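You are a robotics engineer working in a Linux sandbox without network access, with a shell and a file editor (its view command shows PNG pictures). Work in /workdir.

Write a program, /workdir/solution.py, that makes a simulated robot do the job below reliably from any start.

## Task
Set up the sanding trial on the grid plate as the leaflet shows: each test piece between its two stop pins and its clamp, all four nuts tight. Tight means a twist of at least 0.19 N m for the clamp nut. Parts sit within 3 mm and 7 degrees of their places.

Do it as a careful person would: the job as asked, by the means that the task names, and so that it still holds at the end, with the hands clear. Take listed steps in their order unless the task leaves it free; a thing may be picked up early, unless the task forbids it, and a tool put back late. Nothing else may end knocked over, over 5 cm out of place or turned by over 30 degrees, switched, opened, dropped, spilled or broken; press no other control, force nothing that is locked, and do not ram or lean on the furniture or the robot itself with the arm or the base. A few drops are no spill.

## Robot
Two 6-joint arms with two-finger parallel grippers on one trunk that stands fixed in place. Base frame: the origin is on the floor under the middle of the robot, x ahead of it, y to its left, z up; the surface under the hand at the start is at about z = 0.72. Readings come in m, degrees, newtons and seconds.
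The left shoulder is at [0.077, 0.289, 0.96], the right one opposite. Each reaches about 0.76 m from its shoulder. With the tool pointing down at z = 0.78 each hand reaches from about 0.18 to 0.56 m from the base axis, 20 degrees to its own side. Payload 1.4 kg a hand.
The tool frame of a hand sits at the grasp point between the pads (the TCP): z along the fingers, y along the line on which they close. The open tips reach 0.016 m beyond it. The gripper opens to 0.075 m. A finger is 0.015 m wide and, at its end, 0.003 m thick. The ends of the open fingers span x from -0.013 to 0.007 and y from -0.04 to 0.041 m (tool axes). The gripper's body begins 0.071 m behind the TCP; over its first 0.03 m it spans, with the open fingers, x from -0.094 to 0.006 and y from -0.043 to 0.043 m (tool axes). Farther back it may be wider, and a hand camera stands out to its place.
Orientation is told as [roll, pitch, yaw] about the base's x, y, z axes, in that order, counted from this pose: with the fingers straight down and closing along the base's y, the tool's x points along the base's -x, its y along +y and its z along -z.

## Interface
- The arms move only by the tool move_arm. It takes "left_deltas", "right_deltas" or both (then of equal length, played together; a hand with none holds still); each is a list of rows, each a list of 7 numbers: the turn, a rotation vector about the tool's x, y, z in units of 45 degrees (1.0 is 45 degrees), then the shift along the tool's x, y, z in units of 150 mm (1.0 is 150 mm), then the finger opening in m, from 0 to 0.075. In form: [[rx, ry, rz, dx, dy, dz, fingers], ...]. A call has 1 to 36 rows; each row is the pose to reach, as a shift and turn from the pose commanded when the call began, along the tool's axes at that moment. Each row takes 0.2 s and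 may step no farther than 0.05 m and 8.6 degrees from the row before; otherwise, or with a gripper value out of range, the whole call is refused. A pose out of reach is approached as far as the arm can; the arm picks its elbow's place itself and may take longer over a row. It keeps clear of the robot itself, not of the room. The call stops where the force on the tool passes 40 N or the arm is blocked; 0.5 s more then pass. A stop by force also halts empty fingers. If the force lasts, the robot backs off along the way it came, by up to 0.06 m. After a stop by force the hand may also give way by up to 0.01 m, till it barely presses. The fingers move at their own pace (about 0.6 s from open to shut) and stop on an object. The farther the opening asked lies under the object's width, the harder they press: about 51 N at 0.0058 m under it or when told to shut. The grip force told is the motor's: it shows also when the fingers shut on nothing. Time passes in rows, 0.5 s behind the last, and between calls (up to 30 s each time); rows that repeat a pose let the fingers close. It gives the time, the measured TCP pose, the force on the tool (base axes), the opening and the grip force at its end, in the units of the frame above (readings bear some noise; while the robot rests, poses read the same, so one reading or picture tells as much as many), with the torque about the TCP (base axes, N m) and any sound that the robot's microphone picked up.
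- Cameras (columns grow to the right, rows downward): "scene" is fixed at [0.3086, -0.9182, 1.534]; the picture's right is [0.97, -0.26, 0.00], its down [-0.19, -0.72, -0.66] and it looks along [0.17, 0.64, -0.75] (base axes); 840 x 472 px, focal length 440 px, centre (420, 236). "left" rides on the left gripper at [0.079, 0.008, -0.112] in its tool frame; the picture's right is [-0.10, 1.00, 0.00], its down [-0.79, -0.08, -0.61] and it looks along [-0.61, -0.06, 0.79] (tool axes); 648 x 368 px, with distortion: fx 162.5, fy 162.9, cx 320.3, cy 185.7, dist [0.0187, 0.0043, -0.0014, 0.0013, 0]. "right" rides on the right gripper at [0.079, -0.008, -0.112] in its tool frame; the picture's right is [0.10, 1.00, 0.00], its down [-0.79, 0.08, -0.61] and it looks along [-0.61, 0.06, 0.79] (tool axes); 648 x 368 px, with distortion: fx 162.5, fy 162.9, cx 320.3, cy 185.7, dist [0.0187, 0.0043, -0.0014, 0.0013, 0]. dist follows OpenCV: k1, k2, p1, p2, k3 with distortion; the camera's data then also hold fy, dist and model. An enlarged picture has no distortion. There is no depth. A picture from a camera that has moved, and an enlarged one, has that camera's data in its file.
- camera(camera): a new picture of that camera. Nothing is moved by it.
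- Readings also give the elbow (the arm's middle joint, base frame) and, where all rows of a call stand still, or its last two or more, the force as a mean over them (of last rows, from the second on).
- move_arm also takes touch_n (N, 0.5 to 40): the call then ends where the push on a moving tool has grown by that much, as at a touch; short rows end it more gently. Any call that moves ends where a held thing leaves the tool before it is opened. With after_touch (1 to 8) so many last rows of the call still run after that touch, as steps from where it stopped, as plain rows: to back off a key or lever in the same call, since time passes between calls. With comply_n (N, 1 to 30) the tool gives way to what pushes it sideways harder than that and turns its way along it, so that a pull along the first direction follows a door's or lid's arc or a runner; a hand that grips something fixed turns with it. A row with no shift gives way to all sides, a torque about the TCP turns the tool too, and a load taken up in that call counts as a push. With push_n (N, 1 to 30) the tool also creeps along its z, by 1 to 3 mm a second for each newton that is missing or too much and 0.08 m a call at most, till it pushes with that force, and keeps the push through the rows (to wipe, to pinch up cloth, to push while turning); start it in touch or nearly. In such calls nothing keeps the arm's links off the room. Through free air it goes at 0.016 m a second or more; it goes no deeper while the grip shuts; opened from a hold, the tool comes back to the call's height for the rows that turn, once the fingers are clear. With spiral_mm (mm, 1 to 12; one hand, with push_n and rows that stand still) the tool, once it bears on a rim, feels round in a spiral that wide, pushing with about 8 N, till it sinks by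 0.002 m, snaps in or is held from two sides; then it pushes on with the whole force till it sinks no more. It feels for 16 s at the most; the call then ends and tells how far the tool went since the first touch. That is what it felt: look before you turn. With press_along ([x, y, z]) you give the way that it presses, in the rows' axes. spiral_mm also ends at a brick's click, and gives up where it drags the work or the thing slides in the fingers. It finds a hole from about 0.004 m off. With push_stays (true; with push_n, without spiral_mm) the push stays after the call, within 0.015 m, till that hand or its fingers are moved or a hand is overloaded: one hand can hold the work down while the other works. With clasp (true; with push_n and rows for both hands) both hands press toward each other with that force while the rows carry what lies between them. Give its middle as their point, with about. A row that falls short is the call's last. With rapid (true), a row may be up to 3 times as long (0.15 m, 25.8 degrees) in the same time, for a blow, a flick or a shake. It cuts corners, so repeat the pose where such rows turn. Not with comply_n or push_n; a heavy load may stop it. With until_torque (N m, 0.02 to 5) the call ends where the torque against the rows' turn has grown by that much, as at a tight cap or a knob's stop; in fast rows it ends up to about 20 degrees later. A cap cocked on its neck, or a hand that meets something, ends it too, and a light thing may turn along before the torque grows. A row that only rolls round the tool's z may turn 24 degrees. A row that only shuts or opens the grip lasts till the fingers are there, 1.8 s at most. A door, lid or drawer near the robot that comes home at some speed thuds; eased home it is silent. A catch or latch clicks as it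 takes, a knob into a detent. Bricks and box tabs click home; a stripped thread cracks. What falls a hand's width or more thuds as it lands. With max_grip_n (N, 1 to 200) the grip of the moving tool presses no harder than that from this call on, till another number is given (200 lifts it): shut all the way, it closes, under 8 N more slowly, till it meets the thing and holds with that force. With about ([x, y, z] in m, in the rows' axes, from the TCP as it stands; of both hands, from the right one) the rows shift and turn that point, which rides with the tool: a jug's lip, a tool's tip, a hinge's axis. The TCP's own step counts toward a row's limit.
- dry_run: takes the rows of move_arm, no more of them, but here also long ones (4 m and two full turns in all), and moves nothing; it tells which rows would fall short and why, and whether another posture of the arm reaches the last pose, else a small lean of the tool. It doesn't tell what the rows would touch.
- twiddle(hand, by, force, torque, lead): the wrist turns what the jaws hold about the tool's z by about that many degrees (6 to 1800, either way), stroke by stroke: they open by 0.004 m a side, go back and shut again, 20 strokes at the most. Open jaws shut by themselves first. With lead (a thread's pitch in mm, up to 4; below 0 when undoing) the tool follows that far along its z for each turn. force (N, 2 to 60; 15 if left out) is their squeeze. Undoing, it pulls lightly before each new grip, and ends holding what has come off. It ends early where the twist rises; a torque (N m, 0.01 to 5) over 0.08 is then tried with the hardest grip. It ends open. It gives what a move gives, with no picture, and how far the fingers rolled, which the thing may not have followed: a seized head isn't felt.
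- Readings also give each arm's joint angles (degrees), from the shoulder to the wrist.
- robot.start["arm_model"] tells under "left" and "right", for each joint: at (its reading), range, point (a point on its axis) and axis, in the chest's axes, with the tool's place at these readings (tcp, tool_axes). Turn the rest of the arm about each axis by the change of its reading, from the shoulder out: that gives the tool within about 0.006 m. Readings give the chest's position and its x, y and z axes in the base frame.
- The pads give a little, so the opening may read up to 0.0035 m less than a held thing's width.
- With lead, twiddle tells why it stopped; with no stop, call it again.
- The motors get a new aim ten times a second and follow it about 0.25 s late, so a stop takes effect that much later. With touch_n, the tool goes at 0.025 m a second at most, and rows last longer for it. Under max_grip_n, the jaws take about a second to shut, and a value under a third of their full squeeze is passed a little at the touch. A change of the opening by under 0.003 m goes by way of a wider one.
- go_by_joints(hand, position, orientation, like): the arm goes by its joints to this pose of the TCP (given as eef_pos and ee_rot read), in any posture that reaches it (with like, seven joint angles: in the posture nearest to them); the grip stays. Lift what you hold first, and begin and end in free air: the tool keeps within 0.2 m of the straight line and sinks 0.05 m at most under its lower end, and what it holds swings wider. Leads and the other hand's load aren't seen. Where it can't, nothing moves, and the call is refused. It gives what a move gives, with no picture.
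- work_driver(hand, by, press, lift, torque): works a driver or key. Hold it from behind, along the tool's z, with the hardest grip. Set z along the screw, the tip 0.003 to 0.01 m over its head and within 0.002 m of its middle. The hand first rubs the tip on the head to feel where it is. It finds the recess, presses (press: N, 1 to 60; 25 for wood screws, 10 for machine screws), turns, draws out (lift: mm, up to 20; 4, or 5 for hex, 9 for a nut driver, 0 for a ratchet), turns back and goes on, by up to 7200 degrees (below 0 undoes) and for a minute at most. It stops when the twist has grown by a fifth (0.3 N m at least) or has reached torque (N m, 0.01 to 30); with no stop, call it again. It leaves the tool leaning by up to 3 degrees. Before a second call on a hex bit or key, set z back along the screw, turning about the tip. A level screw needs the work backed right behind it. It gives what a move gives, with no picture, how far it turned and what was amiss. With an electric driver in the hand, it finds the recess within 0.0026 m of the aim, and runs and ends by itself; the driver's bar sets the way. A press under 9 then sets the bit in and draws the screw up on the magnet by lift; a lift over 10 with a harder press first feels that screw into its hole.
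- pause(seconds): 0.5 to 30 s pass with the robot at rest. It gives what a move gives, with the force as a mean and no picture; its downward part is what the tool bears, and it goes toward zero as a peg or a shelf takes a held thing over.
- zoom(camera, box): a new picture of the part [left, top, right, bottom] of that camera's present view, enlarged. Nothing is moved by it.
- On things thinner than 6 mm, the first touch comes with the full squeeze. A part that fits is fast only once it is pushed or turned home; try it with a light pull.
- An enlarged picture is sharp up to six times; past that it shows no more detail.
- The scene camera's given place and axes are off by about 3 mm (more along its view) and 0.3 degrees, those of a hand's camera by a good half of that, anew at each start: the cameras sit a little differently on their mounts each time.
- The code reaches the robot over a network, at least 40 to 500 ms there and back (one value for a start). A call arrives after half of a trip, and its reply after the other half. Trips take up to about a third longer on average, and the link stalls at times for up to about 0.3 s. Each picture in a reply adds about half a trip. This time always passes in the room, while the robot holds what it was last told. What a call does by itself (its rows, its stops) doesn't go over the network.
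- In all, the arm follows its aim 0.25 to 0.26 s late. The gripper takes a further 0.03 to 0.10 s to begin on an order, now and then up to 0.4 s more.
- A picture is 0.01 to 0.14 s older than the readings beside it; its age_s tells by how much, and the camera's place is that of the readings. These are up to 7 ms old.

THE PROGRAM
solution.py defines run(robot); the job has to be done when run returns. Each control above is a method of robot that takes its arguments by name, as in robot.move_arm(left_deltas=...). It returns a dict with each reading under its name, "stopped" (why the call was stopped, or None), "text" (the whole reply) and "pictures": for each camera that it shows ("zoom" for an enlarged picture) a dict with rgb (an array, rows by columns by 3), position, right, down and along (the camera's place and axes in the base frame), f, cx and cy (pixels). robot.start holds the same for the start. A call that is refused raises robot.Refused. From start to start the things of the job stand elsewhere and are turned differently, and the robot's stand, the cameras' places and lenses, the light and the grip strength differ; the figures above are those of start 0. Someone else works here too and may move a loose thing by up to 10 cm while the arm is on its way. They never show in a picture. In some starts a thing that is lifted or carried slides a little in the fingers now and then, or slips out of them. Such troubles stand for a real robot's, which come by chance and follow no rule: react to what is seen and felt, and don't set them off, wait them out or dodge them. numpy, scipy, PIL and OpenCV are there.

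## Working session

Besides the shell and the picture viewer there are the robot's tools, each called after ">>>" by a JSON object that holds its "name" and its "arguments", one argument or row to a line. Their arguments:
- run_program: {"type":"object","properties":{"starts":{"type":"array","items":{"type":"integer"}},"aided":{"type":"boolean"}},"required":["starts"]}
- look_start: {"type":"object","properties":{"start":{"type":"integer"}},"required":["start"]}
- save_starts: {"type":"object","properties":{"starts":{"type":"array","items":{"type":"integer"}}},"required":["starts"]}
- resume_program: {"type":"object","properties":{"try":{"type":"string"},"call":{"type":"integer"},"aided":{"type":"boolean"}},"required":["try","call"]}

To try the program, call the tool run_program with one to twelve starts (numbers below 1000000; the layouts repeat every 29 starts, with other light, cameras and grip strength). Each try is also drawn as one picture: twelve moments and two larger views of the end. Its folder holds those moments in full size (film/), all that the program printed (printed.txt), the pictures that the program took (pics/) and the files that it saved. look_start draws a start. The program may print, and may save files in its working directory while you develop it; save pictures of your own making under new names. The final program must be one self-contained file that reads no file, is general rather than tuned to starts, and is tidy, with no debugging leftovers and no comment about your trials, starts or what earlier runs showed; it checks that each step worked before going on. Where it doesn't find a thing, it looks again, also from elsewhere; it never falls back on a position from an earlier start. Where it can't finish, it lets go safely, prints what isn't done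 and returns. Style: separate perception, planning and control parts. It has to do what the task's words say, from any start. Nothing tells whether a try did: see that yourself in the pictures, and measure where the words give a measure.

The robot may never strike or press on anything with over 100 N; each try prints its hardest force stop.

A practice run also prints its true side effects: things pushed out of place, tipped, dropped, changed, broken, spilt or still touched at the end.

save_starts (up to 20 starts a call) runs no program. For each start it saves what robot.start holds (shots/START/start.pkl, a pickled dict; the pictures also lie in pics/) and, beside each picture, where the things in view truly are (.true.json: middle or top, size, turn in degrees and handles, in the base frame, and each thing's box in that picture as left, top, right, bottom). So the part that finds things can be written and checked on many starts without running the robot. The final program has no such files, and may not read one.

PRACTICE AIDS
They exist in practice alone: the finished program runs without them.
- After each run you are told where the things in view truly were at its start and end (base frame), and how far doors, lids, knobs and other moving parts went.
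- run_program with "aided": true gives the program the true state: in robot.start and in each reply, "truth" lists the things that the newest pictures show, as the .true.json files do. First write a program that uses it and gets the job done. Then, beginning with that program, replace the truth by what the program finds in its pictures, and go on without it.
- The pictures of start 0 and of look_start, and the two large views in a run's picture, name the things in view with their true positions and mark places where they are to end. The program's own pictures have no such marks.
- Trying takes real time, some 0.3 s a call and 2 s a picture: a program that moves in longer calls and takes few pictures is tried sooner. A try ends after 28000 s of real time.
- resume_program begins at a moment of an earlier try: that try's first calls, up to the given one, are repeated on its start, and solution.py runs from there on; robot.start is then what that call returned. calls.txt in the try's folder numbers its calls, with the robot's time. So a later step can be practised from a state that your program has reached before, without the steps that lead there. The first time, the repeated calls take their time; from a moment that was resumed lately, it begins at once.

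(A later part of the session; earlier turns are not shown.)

```bash
cd /workdir && cat src/3_perception.py
```

```text
# ======================================================================================
# Perception
# ======================================================================================

# Weights on the logarithms of red, green and blue that make a colour stand out.
CONTRAST = {
    "shade": (-0.33, -0.34, -0.33), "black": (0.2, -1.3, 0.1), "blue": (-1, 0, 1), "red": (1, -1, 0),
    "yellow": (0.5, 0.5, -1), "wood": (1, 0, -1), "grey": (1, -2, 1), "steel": (1.5, -1, 0.5),
    "not blue": (1, 0, -1),
}


FINGER = np.array([(-55, -60, 21), (-13, -28, 7.3), (15.5, -6, 2.3)])     # z, front edge and thickness in mm


def finger_solids(opening):
    """Both fingers, each as two convex solids in the tool's frame."""
    solids = []
    for side in (-1, 1):
        cuts = [np.array([(x, side * (opening / 2 / MM + y), z) for x in (6, front) for y in (0, thick)]) * MM
                for z, front, thick in FINGER]
        solids += [np.r_[cuts[0], cuts[1]], np.r_[cuts[1], cuts[2]]]
    return solids


def colour_cast(rgb):
    """The gains that undo a camera's tint, taken from the green of the table."""
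    pixels = cv2.GaussianBlur(rgb, (0, 0), 1.5).reshape(-1, 3).astype(np.float32) + 1
    green = pixels[(2 * pixels[:, 1] > 1.12 * (pixels[:, 0] + pixels[:, 2])) & (pixels[:, 1] > pixels[:, 0])
                   & (pixels[:, 1] > 50)]
    if len(green) < 1000:
        return np.ones(3, np.float32)
    return (np.array([0.79, 1.0, 0.87]) / np.median(green / green[:, 1:2], axis=0)).astype(np.float32)


class View:
    """One picture, with the pose of its camera and the part of it that the gripper hides."""

    def __init__(self, picture, gains):
        self.log = np.log(picture["rgb"].astype(np.float32) * gains + 6)
        self.focal = np.array([picture["f"], picture.get("fy", picture["f"])])
        self.centre = np.array([picture["cx"], picture["cy"]])
        self.lens = picture.get("dist")
        left, _, right = np.linalg.svd(np.stack([picture[k] for k in ("right", "down", "along")], 1))
        self.pose = frame(picture["position"], left @ right)
        self.hidden = np.zeros(self.log.shape[:2], np.uint8)
        self._colours = None

    def pixels(self, points):
        seen = apply(inv(self.pose), points)
        depth = np.maximum(seen[..., 2], 1e-3)
        x, y = seen[..., 0] / depth, seen[..., 1] / depth
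        if self.lens is not None:
            k1, k2, p1, p2, k3 = self.lens
            r2 = np.minimum(x * x + y * y, 12)
            gain = 1 + r2 * (k1 + r2 * (k2 + r2 * k3))
            x, y = (x * gain + 2 * p1 * x * y + p2 * (r2 + 2 * x * x),
                    y * gain + 2 * p2 * x * y + p1 * (r2 + 2 * y * y))
        return np.stack([x, y], -1) * self.focal + self.centre - 0.5

    def on_level(self, pixel, height):
        """Where the ray through a pixel meets a level, or None."""
        flat = (np.asarray(pixel, float) + 0.5 - self.centre) / self.focal
        if self.lens is not None:
            flat = cv2.undistortPoints(flat.reshape(1, 1, 2), np.eye(3), np.asarray(self.lens, float)).ravel()
        ray = self.pose[:3, :3] @ np.r_[flat, 1]
        if ray[2] > -0.15 * np.linalg.norm(ray):
            return None
        return self.pose[:3, 3] + ray * (height - self.pose[2, 3]) / ray[2]

    def scale(self, point):
        """Pixels to a metre at a point."""
        return self.focal[0] / max(apply(inv(self.pose), point)[2], 0.02)

    def covers(self, pixels):
        return ((pixels >= 0) & (pixels <= np.array(self.hidden.shape[::-1]) - 1)).all(-1)

    def sample(self, pixels, colour):
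        """A colour's contrast at a grid of pixels; NaN where the picture shows nothing."""
        grid = np.clip(pixels, -1e4, 1e4).astype(np.float32)
        values = cv2.remap(self.log, grid, None, cv2.INTER_LINEAR) @ np.array(CONTRAST[colour], np.float32)
        hidden = cv2.remap(self.hidden, grid, None, cv2.INTER_NEAREST)
        return np.where(self.covers(pixels) & (hidden == 0), values, np.nan)

    def silhouette(self, solids, origin=(0, 0), shape=None):
        mask = np.zeros(self.hidden.shape if shape is None else shape, np.uint8)
        for solid in solids:
            corners = np.clip(self.pixels(solid) - origin, -5000, 5000)
            cv2.fillConvexPoly(mask, cv2.convexHull(np.round(corners * 16).astype(np.int32)), 1, shift=4)
        return mask

    def hide(self, solids, margin=1.0 * MM):
        width = 2 * int(np.ceil(margin * self.focal[0] / 0.14)) + 1
        self.hidden |= cv2.dilate(self.silhouette(solids), np.ones((width, width), np.uint8))

    def without(self, things):
        """The same picture with these things hidden too."""
        self.colours()
        view = copy.copy(self)
        view.hidden = self.hidden.copy()
        view.hide([solid for thing in things for solid in thing.solids
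                   if apply(inv(self.pose), solid)[:, 2].min() > 0.01])
        return view

    def colours(self):
        """A mask of each colour that the job's things have, and of the table's green."""
        if self._colours is None:
            log = cv2.GaussianBlur(self.log, (0, 0), 0.7)
            red, blue, light = log[..., 0] - log[..., 1], log[..., 2] - log[..., 1], log.mean(-1)
            green = (red + blue < -0.19) & (red < -0.07)
            usual = np.median(light[(self.hidden == 0) & (light > np.percentile(light, 30))])
            vivid = {"blue": blue - red > 0.38, "red": (red > 0.55) & (blue > -0.4),
                     "yellow": (blue < -0.75) & (red < 0.55), "wood": (red > 0.1) & (blue < -0.22) & (blue > -0.75)}
            plain = ~np.any(list(vivid.values()), axis=0)
            black = (light < usual - 0.72) | (~green & plain & (light < usual - 0.5))
            self._colours = dict(vivid, green=green, black=black & ~vivid["blue"] & ~vivid["red"],
                                 grey=plain & ~green)
        return self._colours


@dataclass
class Marks:
    """Model points, and how far each was seen from its place along a direction in the picture."""
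    points: np.ndarray
    pixels: np.ndarray
    normals: np.ndarray
    noise: np.ndarray
    is_edge: np.ndarray
    sought: int = 0

    @staticmethod
    def join(parts):
        names = ("points", "pixels", "normals", "noise", "is_edge")
        return Marks(*(np.concatenate([getattr(p, n) for p in parts]) for n in names), sum(p.sought for p in parts))


def edge_marks(view, points, normals, colour, reach):
    """Looks along each outward normal for the place where the colour's contrast falls off."""
    if not len(points):
        return Marks(np.zeros((0, 3)), np.zeros((0, 2)), np.zeros((0, 2)), np.zeros(0), np.zeros(0))
    reach = int(np.ceil(reach))
    start = view.pixels(points)
    steps = np.arange(-reach - 2, reach + 3)
    line = start[:, None] + steps[:, None] * normals[:, None]
    along = normals[:, None, ::-1] * (1, -1)
    profile = np.mean([view.sample(line + side * along, colour) for side in (-1, 0, 1)], axis=0)
    drop = (profile[:, :-4] + 2 * profile[:, 1:-3] - 2 * profile[:, 3:-1] - profile[:, 4:]) / 3
    visible = np.isfinite(drop[:, reach - 1:reach + 2]).all(1)
    liking = np.nan_to_num(drop, nan=-9) * (1 - 0.4 * (steps[2:-2] / reach) ** 2)
    best = np.clip(liking.argmax(1), 1, 2 * reach - 1)
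    before, peak, after = (drop[np.arange(len(points)), best + k] for k in (-1, 0, 1))
    good = visible & (peak > 0.1) & (peak >= before) & (peak >= after)
    offset = best - reach + 0.5 * (before - after) / (before - 2 * peak + after - 1e-9)
    count = good.sum()
    noise = (0.45 + 0.06 * reach) * np.sqrt(max(1, count / 80))
    return Marks(points[good], (start + offset[:, None] * normals)[good], normals[good],
                 np.full(count, noise), np.ones(count), visible.sum())


def outline_marks(view, solids, colour, reach):
    """Edge marks along the joint silhouette of convex solids."""
    hulls = []
    for solid in solids:
        pixels = view.pixels(solid)
        hulls.append(cv2.convexHull(pixels.astype(np.float32), returnPoints=False).ravel())
    points, normals = [np.zeros((0, 3))], [np.zeros((0, 2))]
    for solid, hull in zip(solids, hulls):
        corners = np.r_[solid[hull], solid[hull[:1]]]
        lengths = np.linalg.norm(np.diff(view.pixels(corners), axis=0), axis=1) + 1e-9
        ends = np.cumsum(lengths)
        places = np.linspace(0, ends[-1], int(np.clip(ends[-1] / 3, 16, 160)), endpoint=False)
        side = np.searchsorted(ends, places, side="right")
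        run = corners[side + 1] - corners[side]
        found = corners[side + 1] - run * ((ends[side] - places) / lengths[side])[:, None]
        pixels = view.pixels(found)
        tangent = view.pixels(found + 0.01 * run) - pixels
        outward = tangent[:, ::-1] * (1, -1) / (np.linalg.norm(tangent, axis=1)[:, None] + 1e-12)
        free = np.ones(len(found), bool)
        for other, other_hull in zip(solids, hulls):
            if other is not solid:
                contour = view.pixels(other[other_hull]).astype(np.float32)
                free &= [cv2.pointPolygonTest(contour, tuple(p), False) < 0 for p in pixels + 2 * outward]
        points.append(found[free])
        normals.append(outward[free])
    return edge_marks(view, np.concatenate(points), np.concatenate(normals), colour, reach)


def spot_marks(view, points, seen, blur):
    """Marks for points that were found again in both directions."""
    points, seen = np.reshape(points, (-1, 3)), np.reshape(seen, (-1, 3))
    noise = np.array([np.hypot(0.25, blur * view.scale(p)) for p in points])
    return Marks(np.tile(points, (2, 1)), np.tile(view.pixels(seen), (2, 1)), np.repeat(np.eye(2), len(points), 0),
                 np.tile(noise, 2), np.zeros(2 * len(points)))


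def flat_patch(view, pose, centre, half, step):
    """The brightness of a square of the plate's face, as if seen from straight above."""
    line = np.arange(-half, half + 1) * step
    grid = np.stack([*np.meshgrid(line, line, indexing="ij"), np.zeros((len(line),) * 2)], -1)
    return np.exp(-view.sample(view.pixels(apply(pose, centre + grid)), "shade")), grid


def hole_marks(view, pose, reach):
    step, half = 0.5 * MM, 14
    slack = int(np.ceil(reach / step))
    line = np.arange(-half, half + 1) * step
    template = np.clip((np.hypot(*np.meshgrid(line, line)) - 3.7 * MM) / MM, 0, 1).astype(np.float32)
    holes, seen = [], []
    for hole in HOLES[view.covers(view.pixels(apply(pose, HOLES)))]:
        patch, _ = flat_patch(view, pose, hole, half + slack, step)
        if np.isnan(patch[slack:-slack, slack:-slack]).any():
            continue
        face = np.nanmedian(patch)
        match = cv2.matchTemplate(np.fmin(patch, face).astype(np.float32), template, cv2.TM_CCOEFF_NORMED)
        i, j = np.unravel_index(match.argmax(), match.shape)
        if match[i, j] > 0.62 and 0 < i < 2 * slack and 0 < j < 2 * slack:
            peak = [0.5 * (a - c) / (a - 2 * b + c - 1e-9) for a, b, c in (match[i - 1:i + 2, j], match[i, j - 1:j + 2])]
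            holes.append(hole)
            seen.append(hole + np.array([i + peak[0] - slack, j + peak[1] - slack, 0]) * step)
    return spot_marks(view, apply(pose, np.reshape(holes, (-1, 3))), apply(pose, np.reshape(seen, (-1, 3))),
                      0.15 * MM + 0.03 * reach)


def letter_marks(view, pose):
    letters, seen = [], []
    for letter in LETTERS:
        patch, grid = flat_patch(view, pose, letter, 24, 0.4 * MM)
        if np.isfinite(patch).all():
            ink = np.clip((0.8 - patch / np.median(patch)) / 0.3, 0, 1)
            if 80 < ink.sum() < 700 and ink.sum() - ink[2:-2, 2:-2].sum() < 2:
                letters.append(letter)
                seen.append(letter + np.average(grid.reshape(-1, 3), axis=0, weights=ink.ravel()))
    return spot_marks(view, apply(pose, np.reshape(letters, (-1, 3))), apply(pose, np.reshape(seen, (-1, 3))),
                      0.4 * MM)


def rim_marks(view, pose, reach):
    """Edge marks along the four edges of the plate's face."""
    corners = apply(pose, [(PLATE_NEAR, -PLATE_SIDE, 0), (PLATE_FAR, -PLATE_SIDE, 0),
                           (PLATE_FAR, PLATE_SIDE, 0), (PLATE_NEAR, PLATE_SIDE, 0)])
    runs = np.repeat(np.roll(corners, -1, 0) - corners, 40, 0)
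    points = np.repeat(corners, 40, 0) + runs * np.tile(np.linspace(0.03, 0.97, 40), 4)[:, None]
    tangent = view.pixels(points + 0.002 * runs) - view.pixels(points)
    normals = tangent[:, ::-1] * (-1, 1) / (np.linalg.norm(tangent, axis=1)[:, None] + 1e-12)
    marks = edge_marks(view, points, normals, "steel", max(2, reach * view.scale(pose[:3, 3])))
    marks.noise *= 2
    return marks


@dataclass
class Fit:
    """How a model has to be moved, about a pivot, to match a picture."""
    twist: np.ndarray
    spread: np.ndarray
    edges: float        # share of the visible outline that matches
    spots: int          # holes and letters that match


def fit_model(view, measure, reaches, prior, pivot):
    """Moves a model until the marks from measure(motion, reach) agree with it, within a prior spread."""
    weight = np.zeros((7, 7))
    weight[:6, :6], weight[6, 6] = np.linalg.inv(prior), 1 / 0.4 ** 2
    state = np.zeros(7)             # the twist, and how much wider than life the edges look
    for reach in reaches:
        motion = nudge(state, pivot)
        marks = measure(motion, reach)
        points = apply(inv(motion), marks.points)

        def misses(x):
            gaps = ((view.pixels(apply(nudge(x, pivot), points)) - marks.pixels) * marks.normals).sum(1)
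            return gaps + x[6] * marks.is_edge

        for tolerance in (8, 4, 2, 1.5, 1.5):
            miss = misses(state)
            slopes = np.stack([(misses(state + 1e-5 * e) - miss) / 1e-5 for e in np.eye(7)], 1)
            trust = 1 / (marks.noise ** 2 + (miss / tolerance) ** 2) / (1 + (miss / (3 * tolerance * marks.noise)) ** 2)
            information = slopes.T @ (slopes * trust[:, None]) + weight
            state = state - np.linalg.solve(information, slopes.T @ (trust * miss) + weight @ state)
    close = np.abs(misses(state)) < np.maximum(1.5, 2 * marks.noise * (1 - marks.is_edge))
    return Fit(state[:6], np.linalg.inv(information)[:6, :6],
               (close * marks.is_edge).sum() / max(marks.sought, 12), int((close * (1 - marks.is_edge)).sum()) // 2)


def fit_plate(view, prior, pivot):
    doubt = np.sqrt(np.trace((twist_map(frame(pivot), np.zeros(3)) @ prior @ twist_map(frame(pivot), np.zeros(3)).T)[:2, :2]))

    def measure(pose, reach):
        marks = [rim_marks(view, pose, reach)]
        if reach < 13 * MM:
            marks.append(hole_marks(view, pose, reach))
        if reach < 3 * MM:
            marks.append(letter_marks(view, pose))
        return Marks.join(marks)

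    reaches = [r * MM for r in (30, 16) if doubt > r * MM / 3] + [np.clip(4 * doubt, 6 * MM, 12 * MM), 2.5 * MM]
    return fit_model(view, measure, reaches, prior, pivot)


def fit_solids(view, groups, reach, prior, pivot):
    """Fits groups of (solids, colour) that move as one, starting from up to reach off."""
    def measure(motion, pixels):
        return Marks.join([outline_marks(view, [apply(motion, s) for s in solids], colour, pixels)
                           for solids, colour in groups])

    first = max(4.0, reach * view.scale(groups[0][0][0].mean(0)))
    return fit_model(view, measure, np.geomspace(first, 3, 4), prior, pivot)


def find_plate(view):
    """The plate's rough pose in the frame of the view's camera pose: a grey rectangle on green."""
    step = 4 * MM
    xs, ys = np.arange(0.1, 0.8, step), np.arange(-0.8, 0.5, step)
    height = TABLE_HEIGHT - TABLE
    pixels = view.pixels(np.stack([*np.meshgrid(xs, ys, indexing="ij"), np.full((len(xs), len(ys)), height)], -1))
    colours = view.colours()
    votes = ((colours["grey"] & ~colours["black"]) * 1.0 - colours["green"]) * (view.hidden == 0)
    votes = cv2.remap(votes.astype(np.float32), np.clip(pixels, -1e4, 1e4).astype(np.float32), None, cv2.INTER_LINEAR)
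    x, y = np.meshgrid(*[np.arange(-62, 63) * step] * 2, indexing="ij")
    best, pose = 0.0, None
    for yaw in np.arange(-44, 45, 2) * DEG:
        u, v = x * np.cos(yaw) + y * np.sin(yaw), y * np.cos(yaw) - x * np.sin(yaw)
        outside = np.maximum(np.maximum(PLATE_NEAR - u, u - PLATE_FAR), np.abs(v) - PLATE_SIDE)
        shape = (outside < 0) / (outside < 0).sum() - ((outside > 0) & (outside < 0.02)) / ((outside > 0) & (outside < 0.02)).sum()
        match = cv2.filter2D(votes, -1, shape.astype(np.float32), borderType=cv2.BORDER_CONSTANT)
        i, j = np.unravel_index(match.argmax(), match.shape)
        if match[i, j] > best:
            best, pose = match[i, j], level(xs[i], ys[j], height, yaw)
    return pose if best > 0.9 else None


def surface_at(point):
    on_plate = PLATE_NEAR < point[0] < PLATE_FAR and abs(point[1]) < PLATE_SIDE
    return 0.0 if on_plate else TABLE


def colour_mask(view, kind):
    """The pixels that may belong to a kind of part. Glare makes black look grey, which counts off the plate."""
    colours = view.colours()
    if kind is RACK:
        return colours["wood"] | colours["black"]
    if kind.colour not in ("black", "grey"):
        return colours[kind.colour]
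    x, y = np.meshgrid(np.linspace(PLATE_NEAR, PLATE_FAR, 9), np.linspace(-PLATE_SIDE, PLATE_SIDE, 13))
    points = np.array([(*spot, z) for spot in zip(x.ravel(), y.ravel()) for z in (TABLE, 0)])
    points = points[apply(inv(view.pose), points)[:, 2] > 0.02]
    on_plate = cv2.dilate(view.silhouette([points] if len(points) else []), np.ones((5, 5), np.uint8)) > 0
    return (colours["black"] & (kind.colour == "black")) | (colours["grey"] & ~on_plate)


def find_things(view, kind, rest=np.eye(4), symmetry=None):
    """Everything in a picture that has the colour and the silhouette of a kind of part resting so."""
    mask = (colour_mask(view, kind) & (view.hidden == 0)).astype(np.uint8)
    votes = ((2.0 * mask - 1) * (view.hidden == 0)).astype(np.float32)
    solids = [apply(rest, solid) for solid in kind.solids]
    middle = np.concatenate(solids).mean(0)
    symmetry = kind.symmetry if symmetry is None else symmetry
    count, labels, stats, centres = cv2.connectedComponentsWithStats(mask)
    found = []
    for blob in range(1, count):
        spot = view.on_level(centres[blob], middle[2] + TABLE) if stats[blob, 4] >= 12 else None
        if spot is None or np.linalg.norm(spot[:2]) > 0.8:
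            continue
        spot = view.on_level(centres[blob], middle[2] + surface_at(spot))
        here = []
        for yaw in np.arange(0, max(symmetry, 1e-3), 7.5 * DEG):
            pose = level(*spot, yaw) @ frame(-middle)
            placed = [apply(pose, solid) for solid in solids]
            pixels = view.pixels(np.concatenate(placed))
            area = cv2.contourArea(cv2.convexHull(pixels.astype(np.float32)))
            if not 0.4 < stats[blob, 4] / max(area, 1) < 4.5 or area > 60000:
                continue
            border = int(max(2, 0.1 * np.sqrt(area)))
            origin = np.floor(pixels.min(0)) - border
            shape = (np.ceil(pixels.max(0)) + border - origin + 1).astype(int)
            inner = view.silhouette(placed, origin, shape[::-1])
            ring = cv2.dilate(inner, np.ones((2 * border + 1,) * 2, np.uint8)) - inner
            template = (0.6 * inner / inner.sum() - 0.4 * ring / ring.sum()).astype(np.float32)
            play = (np.maximum(stats[blob, 2:4] - shape, 0) // 2 + 3 * border).astype(int)
            window = cv2.warpAffine(votes, np.c_[np.eye(2), play - origin], tuple(shape + 2 * play), flags=cv2.INTER_NEAREST)
            match = cv2.matchTemplate(window, template, cv2.TM_CCORR)
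            for i, j in np.argwhere((match > 0.55) & (match == cv2.dilate(match, np.ones((9, 9))))):
                moved = view.on_level(centres[blob] + (j, i) - play, spot[2])
                if moved is not None:
                    here.append(Thing(kind, shifted(pose, *(moved - spot)) @ rest, float(match[i, j])))
        found += here
    return distinct(found)


def same_place(a, b):
    return np.linalg.norm((a.middle - b.middle)[:2]) < 0.65 * a.kind.size[:2].min()


def distinct(things):
    """The best of the things that stand in the same place."""
    kept = []
    for thing in sorted(things, key=lambda t: -t.score):
        if not any(same_place(thing, other) for other in kept):
            kept.append(thing)
    return kept


def colour_share(view, thing):
    """How much of a thing's silhouette has its colour; None if the picture shows too little of it."""
    if not view.covers(view.pixels(thing.corners)).all():
        return None
    inside = view.silhouette(thing.solids[:1]) > 0
    shown = inside & (view.hidden == 0)
    if shown.sum() < max(20, 0.6 * inside.sum()):
        return None
    return colour_mask(view, thing.kind)[shown].mean()


def refine(view, thing, spread, reach, axes=np.eye(3)):
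    """A thing fitted to its outline in a picture; spread holds its doubt in mm and degrees along the axes."""
    turn = np.kron(np.eye(2), axes)
    prior = turn @ np.diag((np.array(spread) * np.repeat([MM, DEG], 3)) ** 2) @ turn.T
    outlines = [thing.solids] + [thing.solids[:1]] * (thing.kind is PIN and not thing.seated)
    faces = [([apply(thing.pose, face)], colour) for face, colour in thing.kind.faces]
    fit = fit_solids(view, [(solids, thing.kind.colour) for solids in outlines] + faces, reach, prior, thing.middle)
    return Thing(thing.kind, nudge(fit.twist, thing.middle) @ thing.pose, fit.edges, thing.seated)


def refine_resting(view, thing, reach, height_doubt=1.0):
    turn = 8 if thing.kind.symmetry else 0.01
    return refine(view, thing, (reach / MM, reach / MM, height_doubt, 0.1, 0.1, turn), reach)


class Bench:
    """What is known to lie where."""

    def __init__(self):
        self.plate = Thing(PLATE, np.eye(4))
        self.studs = [Thing(STUD, station.clamp_place) for station in STATIONS]
        self.placed, self.loose = [], []
        self.ground = list(self.plate.corners[:, :2])     # spots where there is table for sure

    def of_kind(self, kind):
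        return [thing for thing in self.loose if thing.kind is kind]

    def around(self, thing=None):
        return [other for other in [self.plate] + self.studs + self.placed + self.loose if other is not thing]

    def clear_view(self, view, thing):
        """The view without the things that may cover a thing or run together with it."""
        eye = view.pose[:3, 3]
        nearer = np.linalg.norm(thing.middle - eye)
        return view.without([other for other in self.studs + self.placed + self.loose
                             if other.kind is not RACK and not (other.kind is thing.kind and same_place(thing, other))
                             and other.corners[:, 2].max() > thing.middle[2]
                             and (other.kind.colour == thing.kind.colour or np.linalg.norm(other.middle - eye) < nearer)])

    def notice(self, view, kinds):
        """Brings the list of loose things up to date with a wide picture."""
        eye = view.pose[:3, 3]

        def near(thing):
            return distance(view.pose, thing.pose) < 0.12 + 0.9 * (eye[2] - TABLE)

        for thing in [t for t in self.loose if near(t)]:
            share = colour_share(self.clear_view(view, thing), thing)
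            if share is not None and share < 0.35:
                self.loose.remove(thing)
        for kind in kinds:
            for thing in filter(near, self._sightings(view, kind)):
                if any(other.kind is kind and same_place(thing, other) for other in self.placed):
                    continue
                thing = refine_resting(self.clear_view(view, thing), thing, 5 * MM, 0.3)
                if thing.score > 0.72:
                    self._enter(thing)

    def _sightings(self, view, kind):
        if kind is PIN:
            pins = [Thing(PIN, rack.pose @ seat, seated=True) for rack in self.of_kind(RACK) for seat in RACK_SEATS]
            return [pin for pin in pins if (colour_share(view, pin) or 0) > 0.7]
        return find_things(view.without(self.placed), kind)

    def _enter(self, thing):
        rivals = [other for other in self.loose if {thing.kind, other.kind} != {PIN, RACK}
                  and (same_place(thing, other) or same_place(other, thing))]
        known = [other for other in rivals if other.kind is thing.kind]
        if known:
            known[0].pose, known[0].score, known[0].seated = thing.pose, thing.score, thing.seated
        elif all(other.score < thing.score for other in rivals):
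            self.loose = [other for other in self.loose if other not in rivals]
            self.loose.append(thing)
            self.ground += list(thing.corners[:, :2])
```

```bash
cd /workdir && cat src/4_planning.py
```

```text
# ======================================================================================
# Planning
# ======================================================================================

JOINTS = [0, 1, 3, 4, 5, 6]


class Chain:
    """An arm's kinematics as its joints read, in the base frame."""

    def __init__(self, model, chest):
        self.at = np.array(model["at"])[JOINTS] * DEG
        self.limits = np.array(model["range"])[JOINTS] * DEG
        self.limits[2] = 20 * DEG, 160 * DEG
        self.points = apply(chest, np.array(model["point"])[JOINTS])
        self.axes = np.array(model["axis"])[JOINTS] @ chest[:3, :3].T
        self.axes /= np.linalg.norm(self.axes, axis=1)[:, None]
        self.tool = chest @ frame(model["tcp"], Rotation.from_matrix(np.array(model["tool_axes"]).T).as_matrix())
        self.shoulder = self.points[0]
        wrist = self.points[5] + self.axes[5] * ((self.points[4] - self.points[5]) @ self.axes[5])
        self.wrist = np.r_[apply(inv(self.tool), wrist), 1]
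        self.lengths = np.linalg.norm(np.diff(np.r_[self.points[1:4], [wrist]], axis=0), axis=1)
        self.posture = self._posture(self.tool)
        self.signs = np.sign(np.diag([self._posture(self.forward(self.at + turn)[0]) - self.posture
                                      for turn in np.eye(6) * DEG]))

    def forward(self, angles):
        """The tool's pose, and a point on each joint's axis with its direction."""
        pose, points, axes = np.eye(4), [], []
        for point, axis, angle in zip(self.points, self.axes, angles - self.at):
            points.append(apply(pose, point))
            axes.append(pose[:3, :3] @ axis)
            pose = pose @ nudge(np.r_[0, 0, 0, axis * angle], point)
        return pose @ self.tool, np.array(points), np.array(axes)

    def _posture(self, tools):
        upper, fore, hand = self.lengths
        x, y, z = np.moveaxis((tools @ self.wrist)[..., :3] - self.shoulder, -1, 0)
        bearing = np.arctan2(y, x)
        outward, across = (np.stack([np.cos(a), np.sin(a), 0 * a], -1) for a in (bearing, bearing + np.pi / 2))
        fingers = tools[..., :3, 2]
        pitch = np.arctan2((fingers * outward).sum(-1), -fingers[..., 2])
        out = np.hypot(x, y) - np.linalg.norm((self.points[1] - self.shoulder)[:2]) - hand * np.sin(pitch)
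        up = z - (self.points[1] - self.shoulder)[2] + hand * np.cos(pitch)
        elbow = np.arccos(np.clip((out ** 2 + up ** 2 - upper ** 2 - fore ** 2) / (2 * upper * fore), -1, 1))
        lift = np.arctan2(out, up) - np.arctan2(fore * np.sin(elbow), upper + fore * np.cos(elbow))
        swing = np.arccos(np.clip((fingers * across).sum(-1), -1, 1))
        roll = np.arctan2((tools[..., :3, 0] * across).sum(-1), (tools[..., :3, 1] * across).sum(-1))
        return np.stack([bearing, lift, elbow, -pitch - lift - elbow, swing, roll], -1)

    def solve(self, tools):
        """The joint angles, elbow up, for one tool pose or many."""
        return self.at + self.signs * (self._posture(tools) - self.posture)

    def torques(self, angles, load):
        """What each joint bears of the arm's weight and of a load in the hand."""
        pose, points, axes = self.forward(angles)
        masses = np.array([1.4, 1.0, 0.45, 0.4, 0.7, load])
        centres = np.r_[(points[1:3] + points[2:4]) / 2, points[4:6], apply(pose, [(-0.03, 0, -0.1), (0, 0, 0.01)])]
        moments = np.cross(centres - points[:, None], (0, 0, -9.81)) * np.triu(np.tile(masses, (6, 1)), -1)[..., None]
        return (moments.sum(1) * axes).sum(1)

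    def room(self, tools):
        """Roughly how far the hand and its camera stay from the trunk and the shoulder."""
        spots = (tools @ np.array([(0.09, 0, -0.115, 1), (0, 0, 0, 1)]).T).swapaxes(-1, -2)[..., :2]
        trunk = np.linalg.norm(np.maximum(np.abs(spots) - (0.15, 0.19), 0), axis=-1) - 0.03
        return (np.minimum(trunk, np.linalg.norm(spots - self.shoulder[:2], axis=-1) - 0.134) - (0, 0.018)).min(-1)

    def margin(self, angles):
        """How far the joints stay from their limits; below zero where a pose is out of reach."""
        return np.minimum(angles - self.limits[:, 0], self.limits[:, 1] - angles).min(-1)


class Calibration:
    """A Kalman filter for where a hand truly is, in the plate's frame, when its joints read so.

    The state holds the plate's pose in the base frame and, for each joint, a zero error,
    its sag under the arm's weight, its play and what is left over at the present posture.
    """
    PLATE, ZERO, SAG, PLAY, REST = slice(0, 4), slice(4, 10), slice(10, 16), slice(16, 22), slice(22, 28)
    REST_SPREAD = np.array([0.07, 0.06, 0.08, 0.2, 0.15, 0.1]) * DEG

    def __init__(self, chain, plate, angles):
        self.chain, self.angles, self.sides, self.load = chain, angles, np.zeros(6), 0.0
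        self.state = np.zeros(28)
        self.state[self.PLATE] = *plate[:3, 3], yaw_of(plate)
        self.state[self.SAG] = np.array([0, 0.05, 0.05, 0.3, 0.3, 0]) * DEG
        self.state[self.PLAY] = np.array([-0.14, 0, 0, 0, 0, 0]) * DEG
        self.spread = np.diag(np.r_[
            0.03, 0.03, 0.003, 5 * DEG, np.array([1, 1, 1.5, 3, 3, 3]) * DEG,
            np.array([0.01, 0.1, 0.2, 0.5, 0.8, 0.01]) * DEG, np.array([0.05, 0.01, 0.01, 0.2, 0.1, 0.05]) * DEG,
            self.REST_SPREAD] ** 2)

    @property
    def plate(self):
        return level(*self.state[self.PLATE])

    def _sides_at(self, angles):
        return np.clip(self.sides + (angles - self.angles) / (0.15 * DEG), -1, 1)

    def _kept_at(self, angles):
        return np.exp(-np.abs(angles - self.angles) / (8 * DEG) - np.abs(angles - self.angles).max() / (20 * DEG) - 0.02)

    def _model(self, angles):
        """The motion from the read pose to the true one, and its slopes at the tool."""
        pose, points, axes = self.chain.forward(angles)
        torques = self.chain.torques(angles, self.load)
        sides = self._sides_at(angles)
        sides[1:5] = np.tanh(torques[1:5] / 0.15)
        gains = np.c_[np.eye(6), np.diag(torques), np.diag(sides), np.diag(self._kept_at(angles) if angles is not self.angles else np.ones(6))]
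        motion = inv(self.plate)
        for j, error in enumerate(gains @ self.state[4:]):
            points[j], axis = apply(motion, points[j]), motion[:3, :3] @ axes[j]
            motion, axes[j] = nudge(np.r_[0, 0, 0, axis * error], points[j]) @ motion, axis
        tool = apply(motion, pose[:3, 3])
        by_plate = np.c_[np.r_[-self.plate[:3, :3].T, np.zeros((3, 3))], np.r_[tool[1], -tool[0], 0, 0, 0, -1]]
        return motion, np.c_[by_plate, np.c_[np.cross(axes, tool - points), axes].T @ gains]

    def follow(self, angles):
        """Takes note that the joints have moved."""
        keep = np.r_[np.ones(22), self._kept_at(angles)]
        self.sides, self.angles = self._sides_at(angles), angles
        self.state *= keep
        self.spread = self.spread * np.outer(keep, keep)
        self.spread[self.REST, self.REST] += np.diag(self.REST_SPREAD ** 2 * (1 - keep[self.REST] ** 2))

    def true_pose(self, read):
        return self._model(self.angles)[0] @ read

    def doubt(self):
        """The spread of the true pose, as a twist about the tool."""
        slopes = self._model(self.angles)[1]
        return slopes @ self.spread @ slopes.T

    def reading_for(self, goal):
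        """The pose to be read, and its joint angles, when the tool is truly at goal; None if out of reach."""
        angles = self.angles
        for _ in range(3):
            read = inv(self._model(angles)[0]) @ goal
            angles = self.chain.solve(read)
        return (read, angles) if self.chain.margin(angles) > -0.5 * DEG else None

    def rough_angles(self, goals):
        return self.chain.solve(self.plate @ goals) - self.state[self.ZERO]

    def learn(self, read, seen, spread):
        """Takes in that the tool is at seen, within spread, with the present estimate already counted in."""
        slopes, before = self._model(self.angles)[1], self.doubt()
        gain = self.spread @ slopes.T @ np.linalg.inv(before)
        for _ in range(3):
            pose = self.true_pose(read)
            self.state += gain @ twist_between(pose, seen, pose[:3, 3])
        self.spread = self.spread - gain @ (before - spread) @ gain.T
        self.spread = (self.spread + self.spread.T) / 2


class Drive:
    """Keeps track of the pose that an arm's motors aim at, which leads the arm by the joints' friction."""
    FRICTION = np.array([0.17, 0.05, 0.12, 0.23, 0.28, 0.27]) * DEG
    FRICTION_PER_TORQUE = 0.04 * DEG
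    SMALLEST_TURN = np.array([0.08, 0.1, 0.25, 0.25, 0.2, 0.2]) * DEG

    def __init__(self, chain, read):
        self.chain, self.aim, self.sides = chain, read, np.zeros(6)

    def lead(self, angles, load):
        return self.sides * (self.FRICTION + self.FRICTION_PER_TORQUE * np.abs(self.chain.torques(angles, load)))

    def aims(self, angles, poses, load):
        """The aims that take the arm from these joint angles through the read poses."""
        aims = []
        for pose in poses:
            before, angles = angles, self.chain.solve(pose)
            self.sides = np.clip(self.sides + (angles - before) / self.SMALLEST_TURN, -1, 1)
            aims.append(self.chain.forward(angles + self.lead(angles, load))[0])
        return aims

    def revise(self, angles, load, trust):
        """Corrects the aim, by a share, from where the arm has come to rest in free air."""
        known = self.chain.solve(self.aim)
        self.aim = self.chain.forward(known + trust * (angles + self.lead(angles, load) - known))[0]


OPEN = 0.075
TRAVEL = 40 * MM                    # fingertips and loads clear everything at this height over the plate
PAD = np.array([0, 0, 11.5 * MM])   # the spot between the pads that takes hold, in the tool's frame
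TILTS = np.arange(-40, 51, 10) * DEG


@dataclass(eq=False)
class Grasp:
    tool: np.ndarray        # the tool's pose in the thing's frame
    width: float
    tilt: float

    @property
    def opening(self):
        return min(OPEN, self.width + 14 * MM)


@dataclass(eq=False)
class Leg:
    """One arm takes a thing with one grasp to a place: its final one, or one to change the grasp."""
    arm: object
    grasp: Grasp
    place: np.ndarray
    final: bool


def grasps_for(thing):
    """The ways to take a thing from above as it lies."""
    floor = thing.corners[:, 2].min()
    grasps = []
    for point, line, width in thing.kind.holds:
        across = thing.pose[:3, :3] @ line
        for side in (1, -1) if abs(across[2]) < 0.3 else ():
            for tilt in TILTS:
                axes = tool_axes(np.arctan2(-side * across[0], side * across[1]), tilt)
                tool = frame(apply(thing.pose, np.array(point) * MM) - axes @ PAD, axes)
                tool[2, 3] += max(0, floor + 2 * MM - lowest(tool))
                grasps.append(Grasp(inv(thing.pose) @ tool, width * MM, tilt))
    return grasps


def lowest(tools, load=np.zeros((0, 3))):
    """The height of the lowest point of the fingertips and of a load, given in the tool's frame."""
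    points = np.r_[np.array([(-6, 0, 16), (6, 0, 16)]) * MM, load]
    return (tools[..., 2, :3] @ points.T).min(-1) + tools[..., 2, 3]


def hand_points(opening):
    """Points on the fingers, the gripper's body and the camera, in the tool's frame."""
    half = opening / 2 / MM
    points = [(x, side * (half + np.interp(z, FINGER[:, 0], FINGER[:, 2])), z)
              for z in (15.5, 8, 0, -13, -30, -55) for side in (-1, 1)
              for x in np.linspace(np.interp(z, FINGER[:, 0], FINGER[:, 1]), 6, 3 if z >= 0 else 5)]
    points += [(x, y, -71) for x in np.linspace(-94, 6, 6) for y in np.linspace(-1, 1, 6) * max(43, half + 25)]
    points += [(x, y, z) for x, z in ((69, -120), (89, -104), (103, -122)) for y in (-21, 0, 21)]
    return np.array(points) * MM


def clearance(tools, opening, things):
    """The room around the hand at each of the tool poses; room above a thing counts threefold."""
    hand = hand_points(opening)
    points = hand @ tools[:, :3, :3].transpose(0, 2, 1) + tools[:, None, :3, 3]
    gaps = 3 * (points[..., 2] - TABLE)
    for thing in things:
        axes = rot((0, 0, yaw_of(thing.pose)))
        corners = thing.corners @ axes
        low, high = corners.min(0), corners.max(0)
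        close = (points[..., 2] < high[2] + 0.01) & (np.abs(points - thing.middle)[..., :2].max(-1) < thing.kind.size.max() + 0.02)
        local = points[close] @ axes
        beside = np.linalg.norm(np.maximum(np.maximum(low - local, local - high), 0)[:, :2], axis=1)
        gaps[close] = np.minimum(gaps[close], np.maximum(beside, 3 * (local[:, 2] - high[2])))
    return (gaps - 0.07 * (16 * MM - hand[:, 2])).min(1)


def efforts(arm, kind, poses, grasps, things):
    """How awkward each grasp is for an arm with the thing at each pose; infinite where it cannot be done."""
    tools = np.array(poses)[:, None] @ np.array([grasp.tool for grasp in grasps])
    raised = tools.copy()
    raised[..., 2, 3] += TRAVEL - np.array([Thing(kind, pose).corners[:, 2].min() for pose in poses])[:, None]
    angles = arm.calibration.rough_angles(tools)
    margin = np.minimum(arm.chain.margin(angles), arm.chain.margin(arm.calibration.rough_angles(raised))) / DEG
    cost = np.where(margin > 4, (np.maximum(18 - margin, 0) / 10) ** 2, np.inf)
    cost += 0.3 * (angles[..., 5] / (90 * DEG)) ** 2 + 0.3 * ((angles[..., 4] - 90 * DEG) / (30 * DEG)) ** 2
    cost += np.minimum((np.maximum(25 * MM - arm.chain.room(arm.calibration.plate @ tools), 0) / (15 * MM)) ** 2, 6)
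    cost += 0.5 * (np.array([grasp.tilt for grasp in grasps]) / (30 * DEG)) ** 2
    openings = np.array([grasp.opening for grasp in grasps])
    for opening in set(openings):
        chosen = np.isfinite(cost) & (openings == opening)
        room = clearance(tools[chosen], opening, things) / MM
        cost[chosen] += np.where(room > 1, (np.maximum(6 - room, 0) / 3) ** 2, np.inf)
    return cost


def free_places(bench, thing, goal):
    """Poses on bare table, between where a thing is and where it goes, to put it down for a while."""
    radius = np.linalg.norm(thing.kind.size[:2]) / 2 + 12 * MM
    hull = cv2.convexHull(np.array(bench.ground, np.float32))
    outlines = [cv2.convexHull(other.corners[:, :2].astype(np.float32)) for other in bench.around(thing)]
    spots = [(x, y) for x in np.arange(-0.3, 0.4, 0.025) for y in np.arange(-0.6, 0.6, 0.025)
             if cv2.pointPolygonTest(hull, (x, y), True) > radius / 2
             and all(cv2.pointPolygonTest(outline, (x, y), True) < -radius for outline in outlines)]
    spots.sort(key=lambda spot: np.linalg.norm(spot - thing.middle[:2]) + np.linalg.norm(spot - goal[:2, 3]))
    centre = frame(-thing.kind.middle + (0, 0, thing.kind.size[2] / 2))
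    return [level(x, y, TABLE, yaw) @ centre for x, y in spots[:12] + spots[12:120:5] for yaw in np.arange(0, 360, 30) * DEG]


def plan_legs(arms, bench, thing, goal):
    """The first legs of the ways to bring a thing to its goal, the easiest first."""
    kind, things, grasps = thing.kind, bench.around(thing), grasps_for(thing)
    goals = [goal @ level(0, 0, 0, yaw) for yaw in np.arange(0, 2 * np.pi - 1e-6, kind.symmetry or 15 * DEG)]
    most_tilt = {NUT: 1, CLAMP: 21}.get(kind, 90) * DEG
    unfit = np.array([0 if abs(grasp.tilt) < most_tilt else np.inf for grasp in grasps])
    take = np.array([efforts(arm, kind, [thing.pose], grasps, things) for arm in arms])
    fit = np.array([efforts(arm, kind, goals, grasps, things) for arm in arms]) + unfit
    costs, places = take + fit, goals
    if costs.min() > 4 and kind is not PIN:
        spots = free_places(bench, thing, goal)
        rest = np.array([efforts(arm, kind, spots, grasps, things) for arm in arms])
        onward = (rest + fit.min(1, keepdims=True)).min((0, 2))
        way = np.array([distance(spot, thing.pose) + distance(spot, goal) for spot in spots]) - distance(thing.pose, goal)
        costs, places = np.concatenate([costs, take + rest + (onward + 3 + 5 * way)[:, None]], 1), goals + spots
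    for index in np.argsort(costs, axis=None)[:60]:
        a, p, g = np.unravel_index(index, costs.shape)
        if np.isfinite(costs[a, p, g]):
            dbg("      leg", arms[a].side, "final" if p < len(goals) else pp(places[p]), "cost", round(costs[a, p, g], 1), "tilt", round(grasps[g].tilt / DEG), "yaws", round(yaw_of(thing.pose @ grasps[g].tool) / DEG), round(yaw_of(places[p] @ grasps[g].tool) / DEG), "width", grasps[g].width)
            yield Leg(arms[a], grasps[g], places[p], p < len(goals))
```

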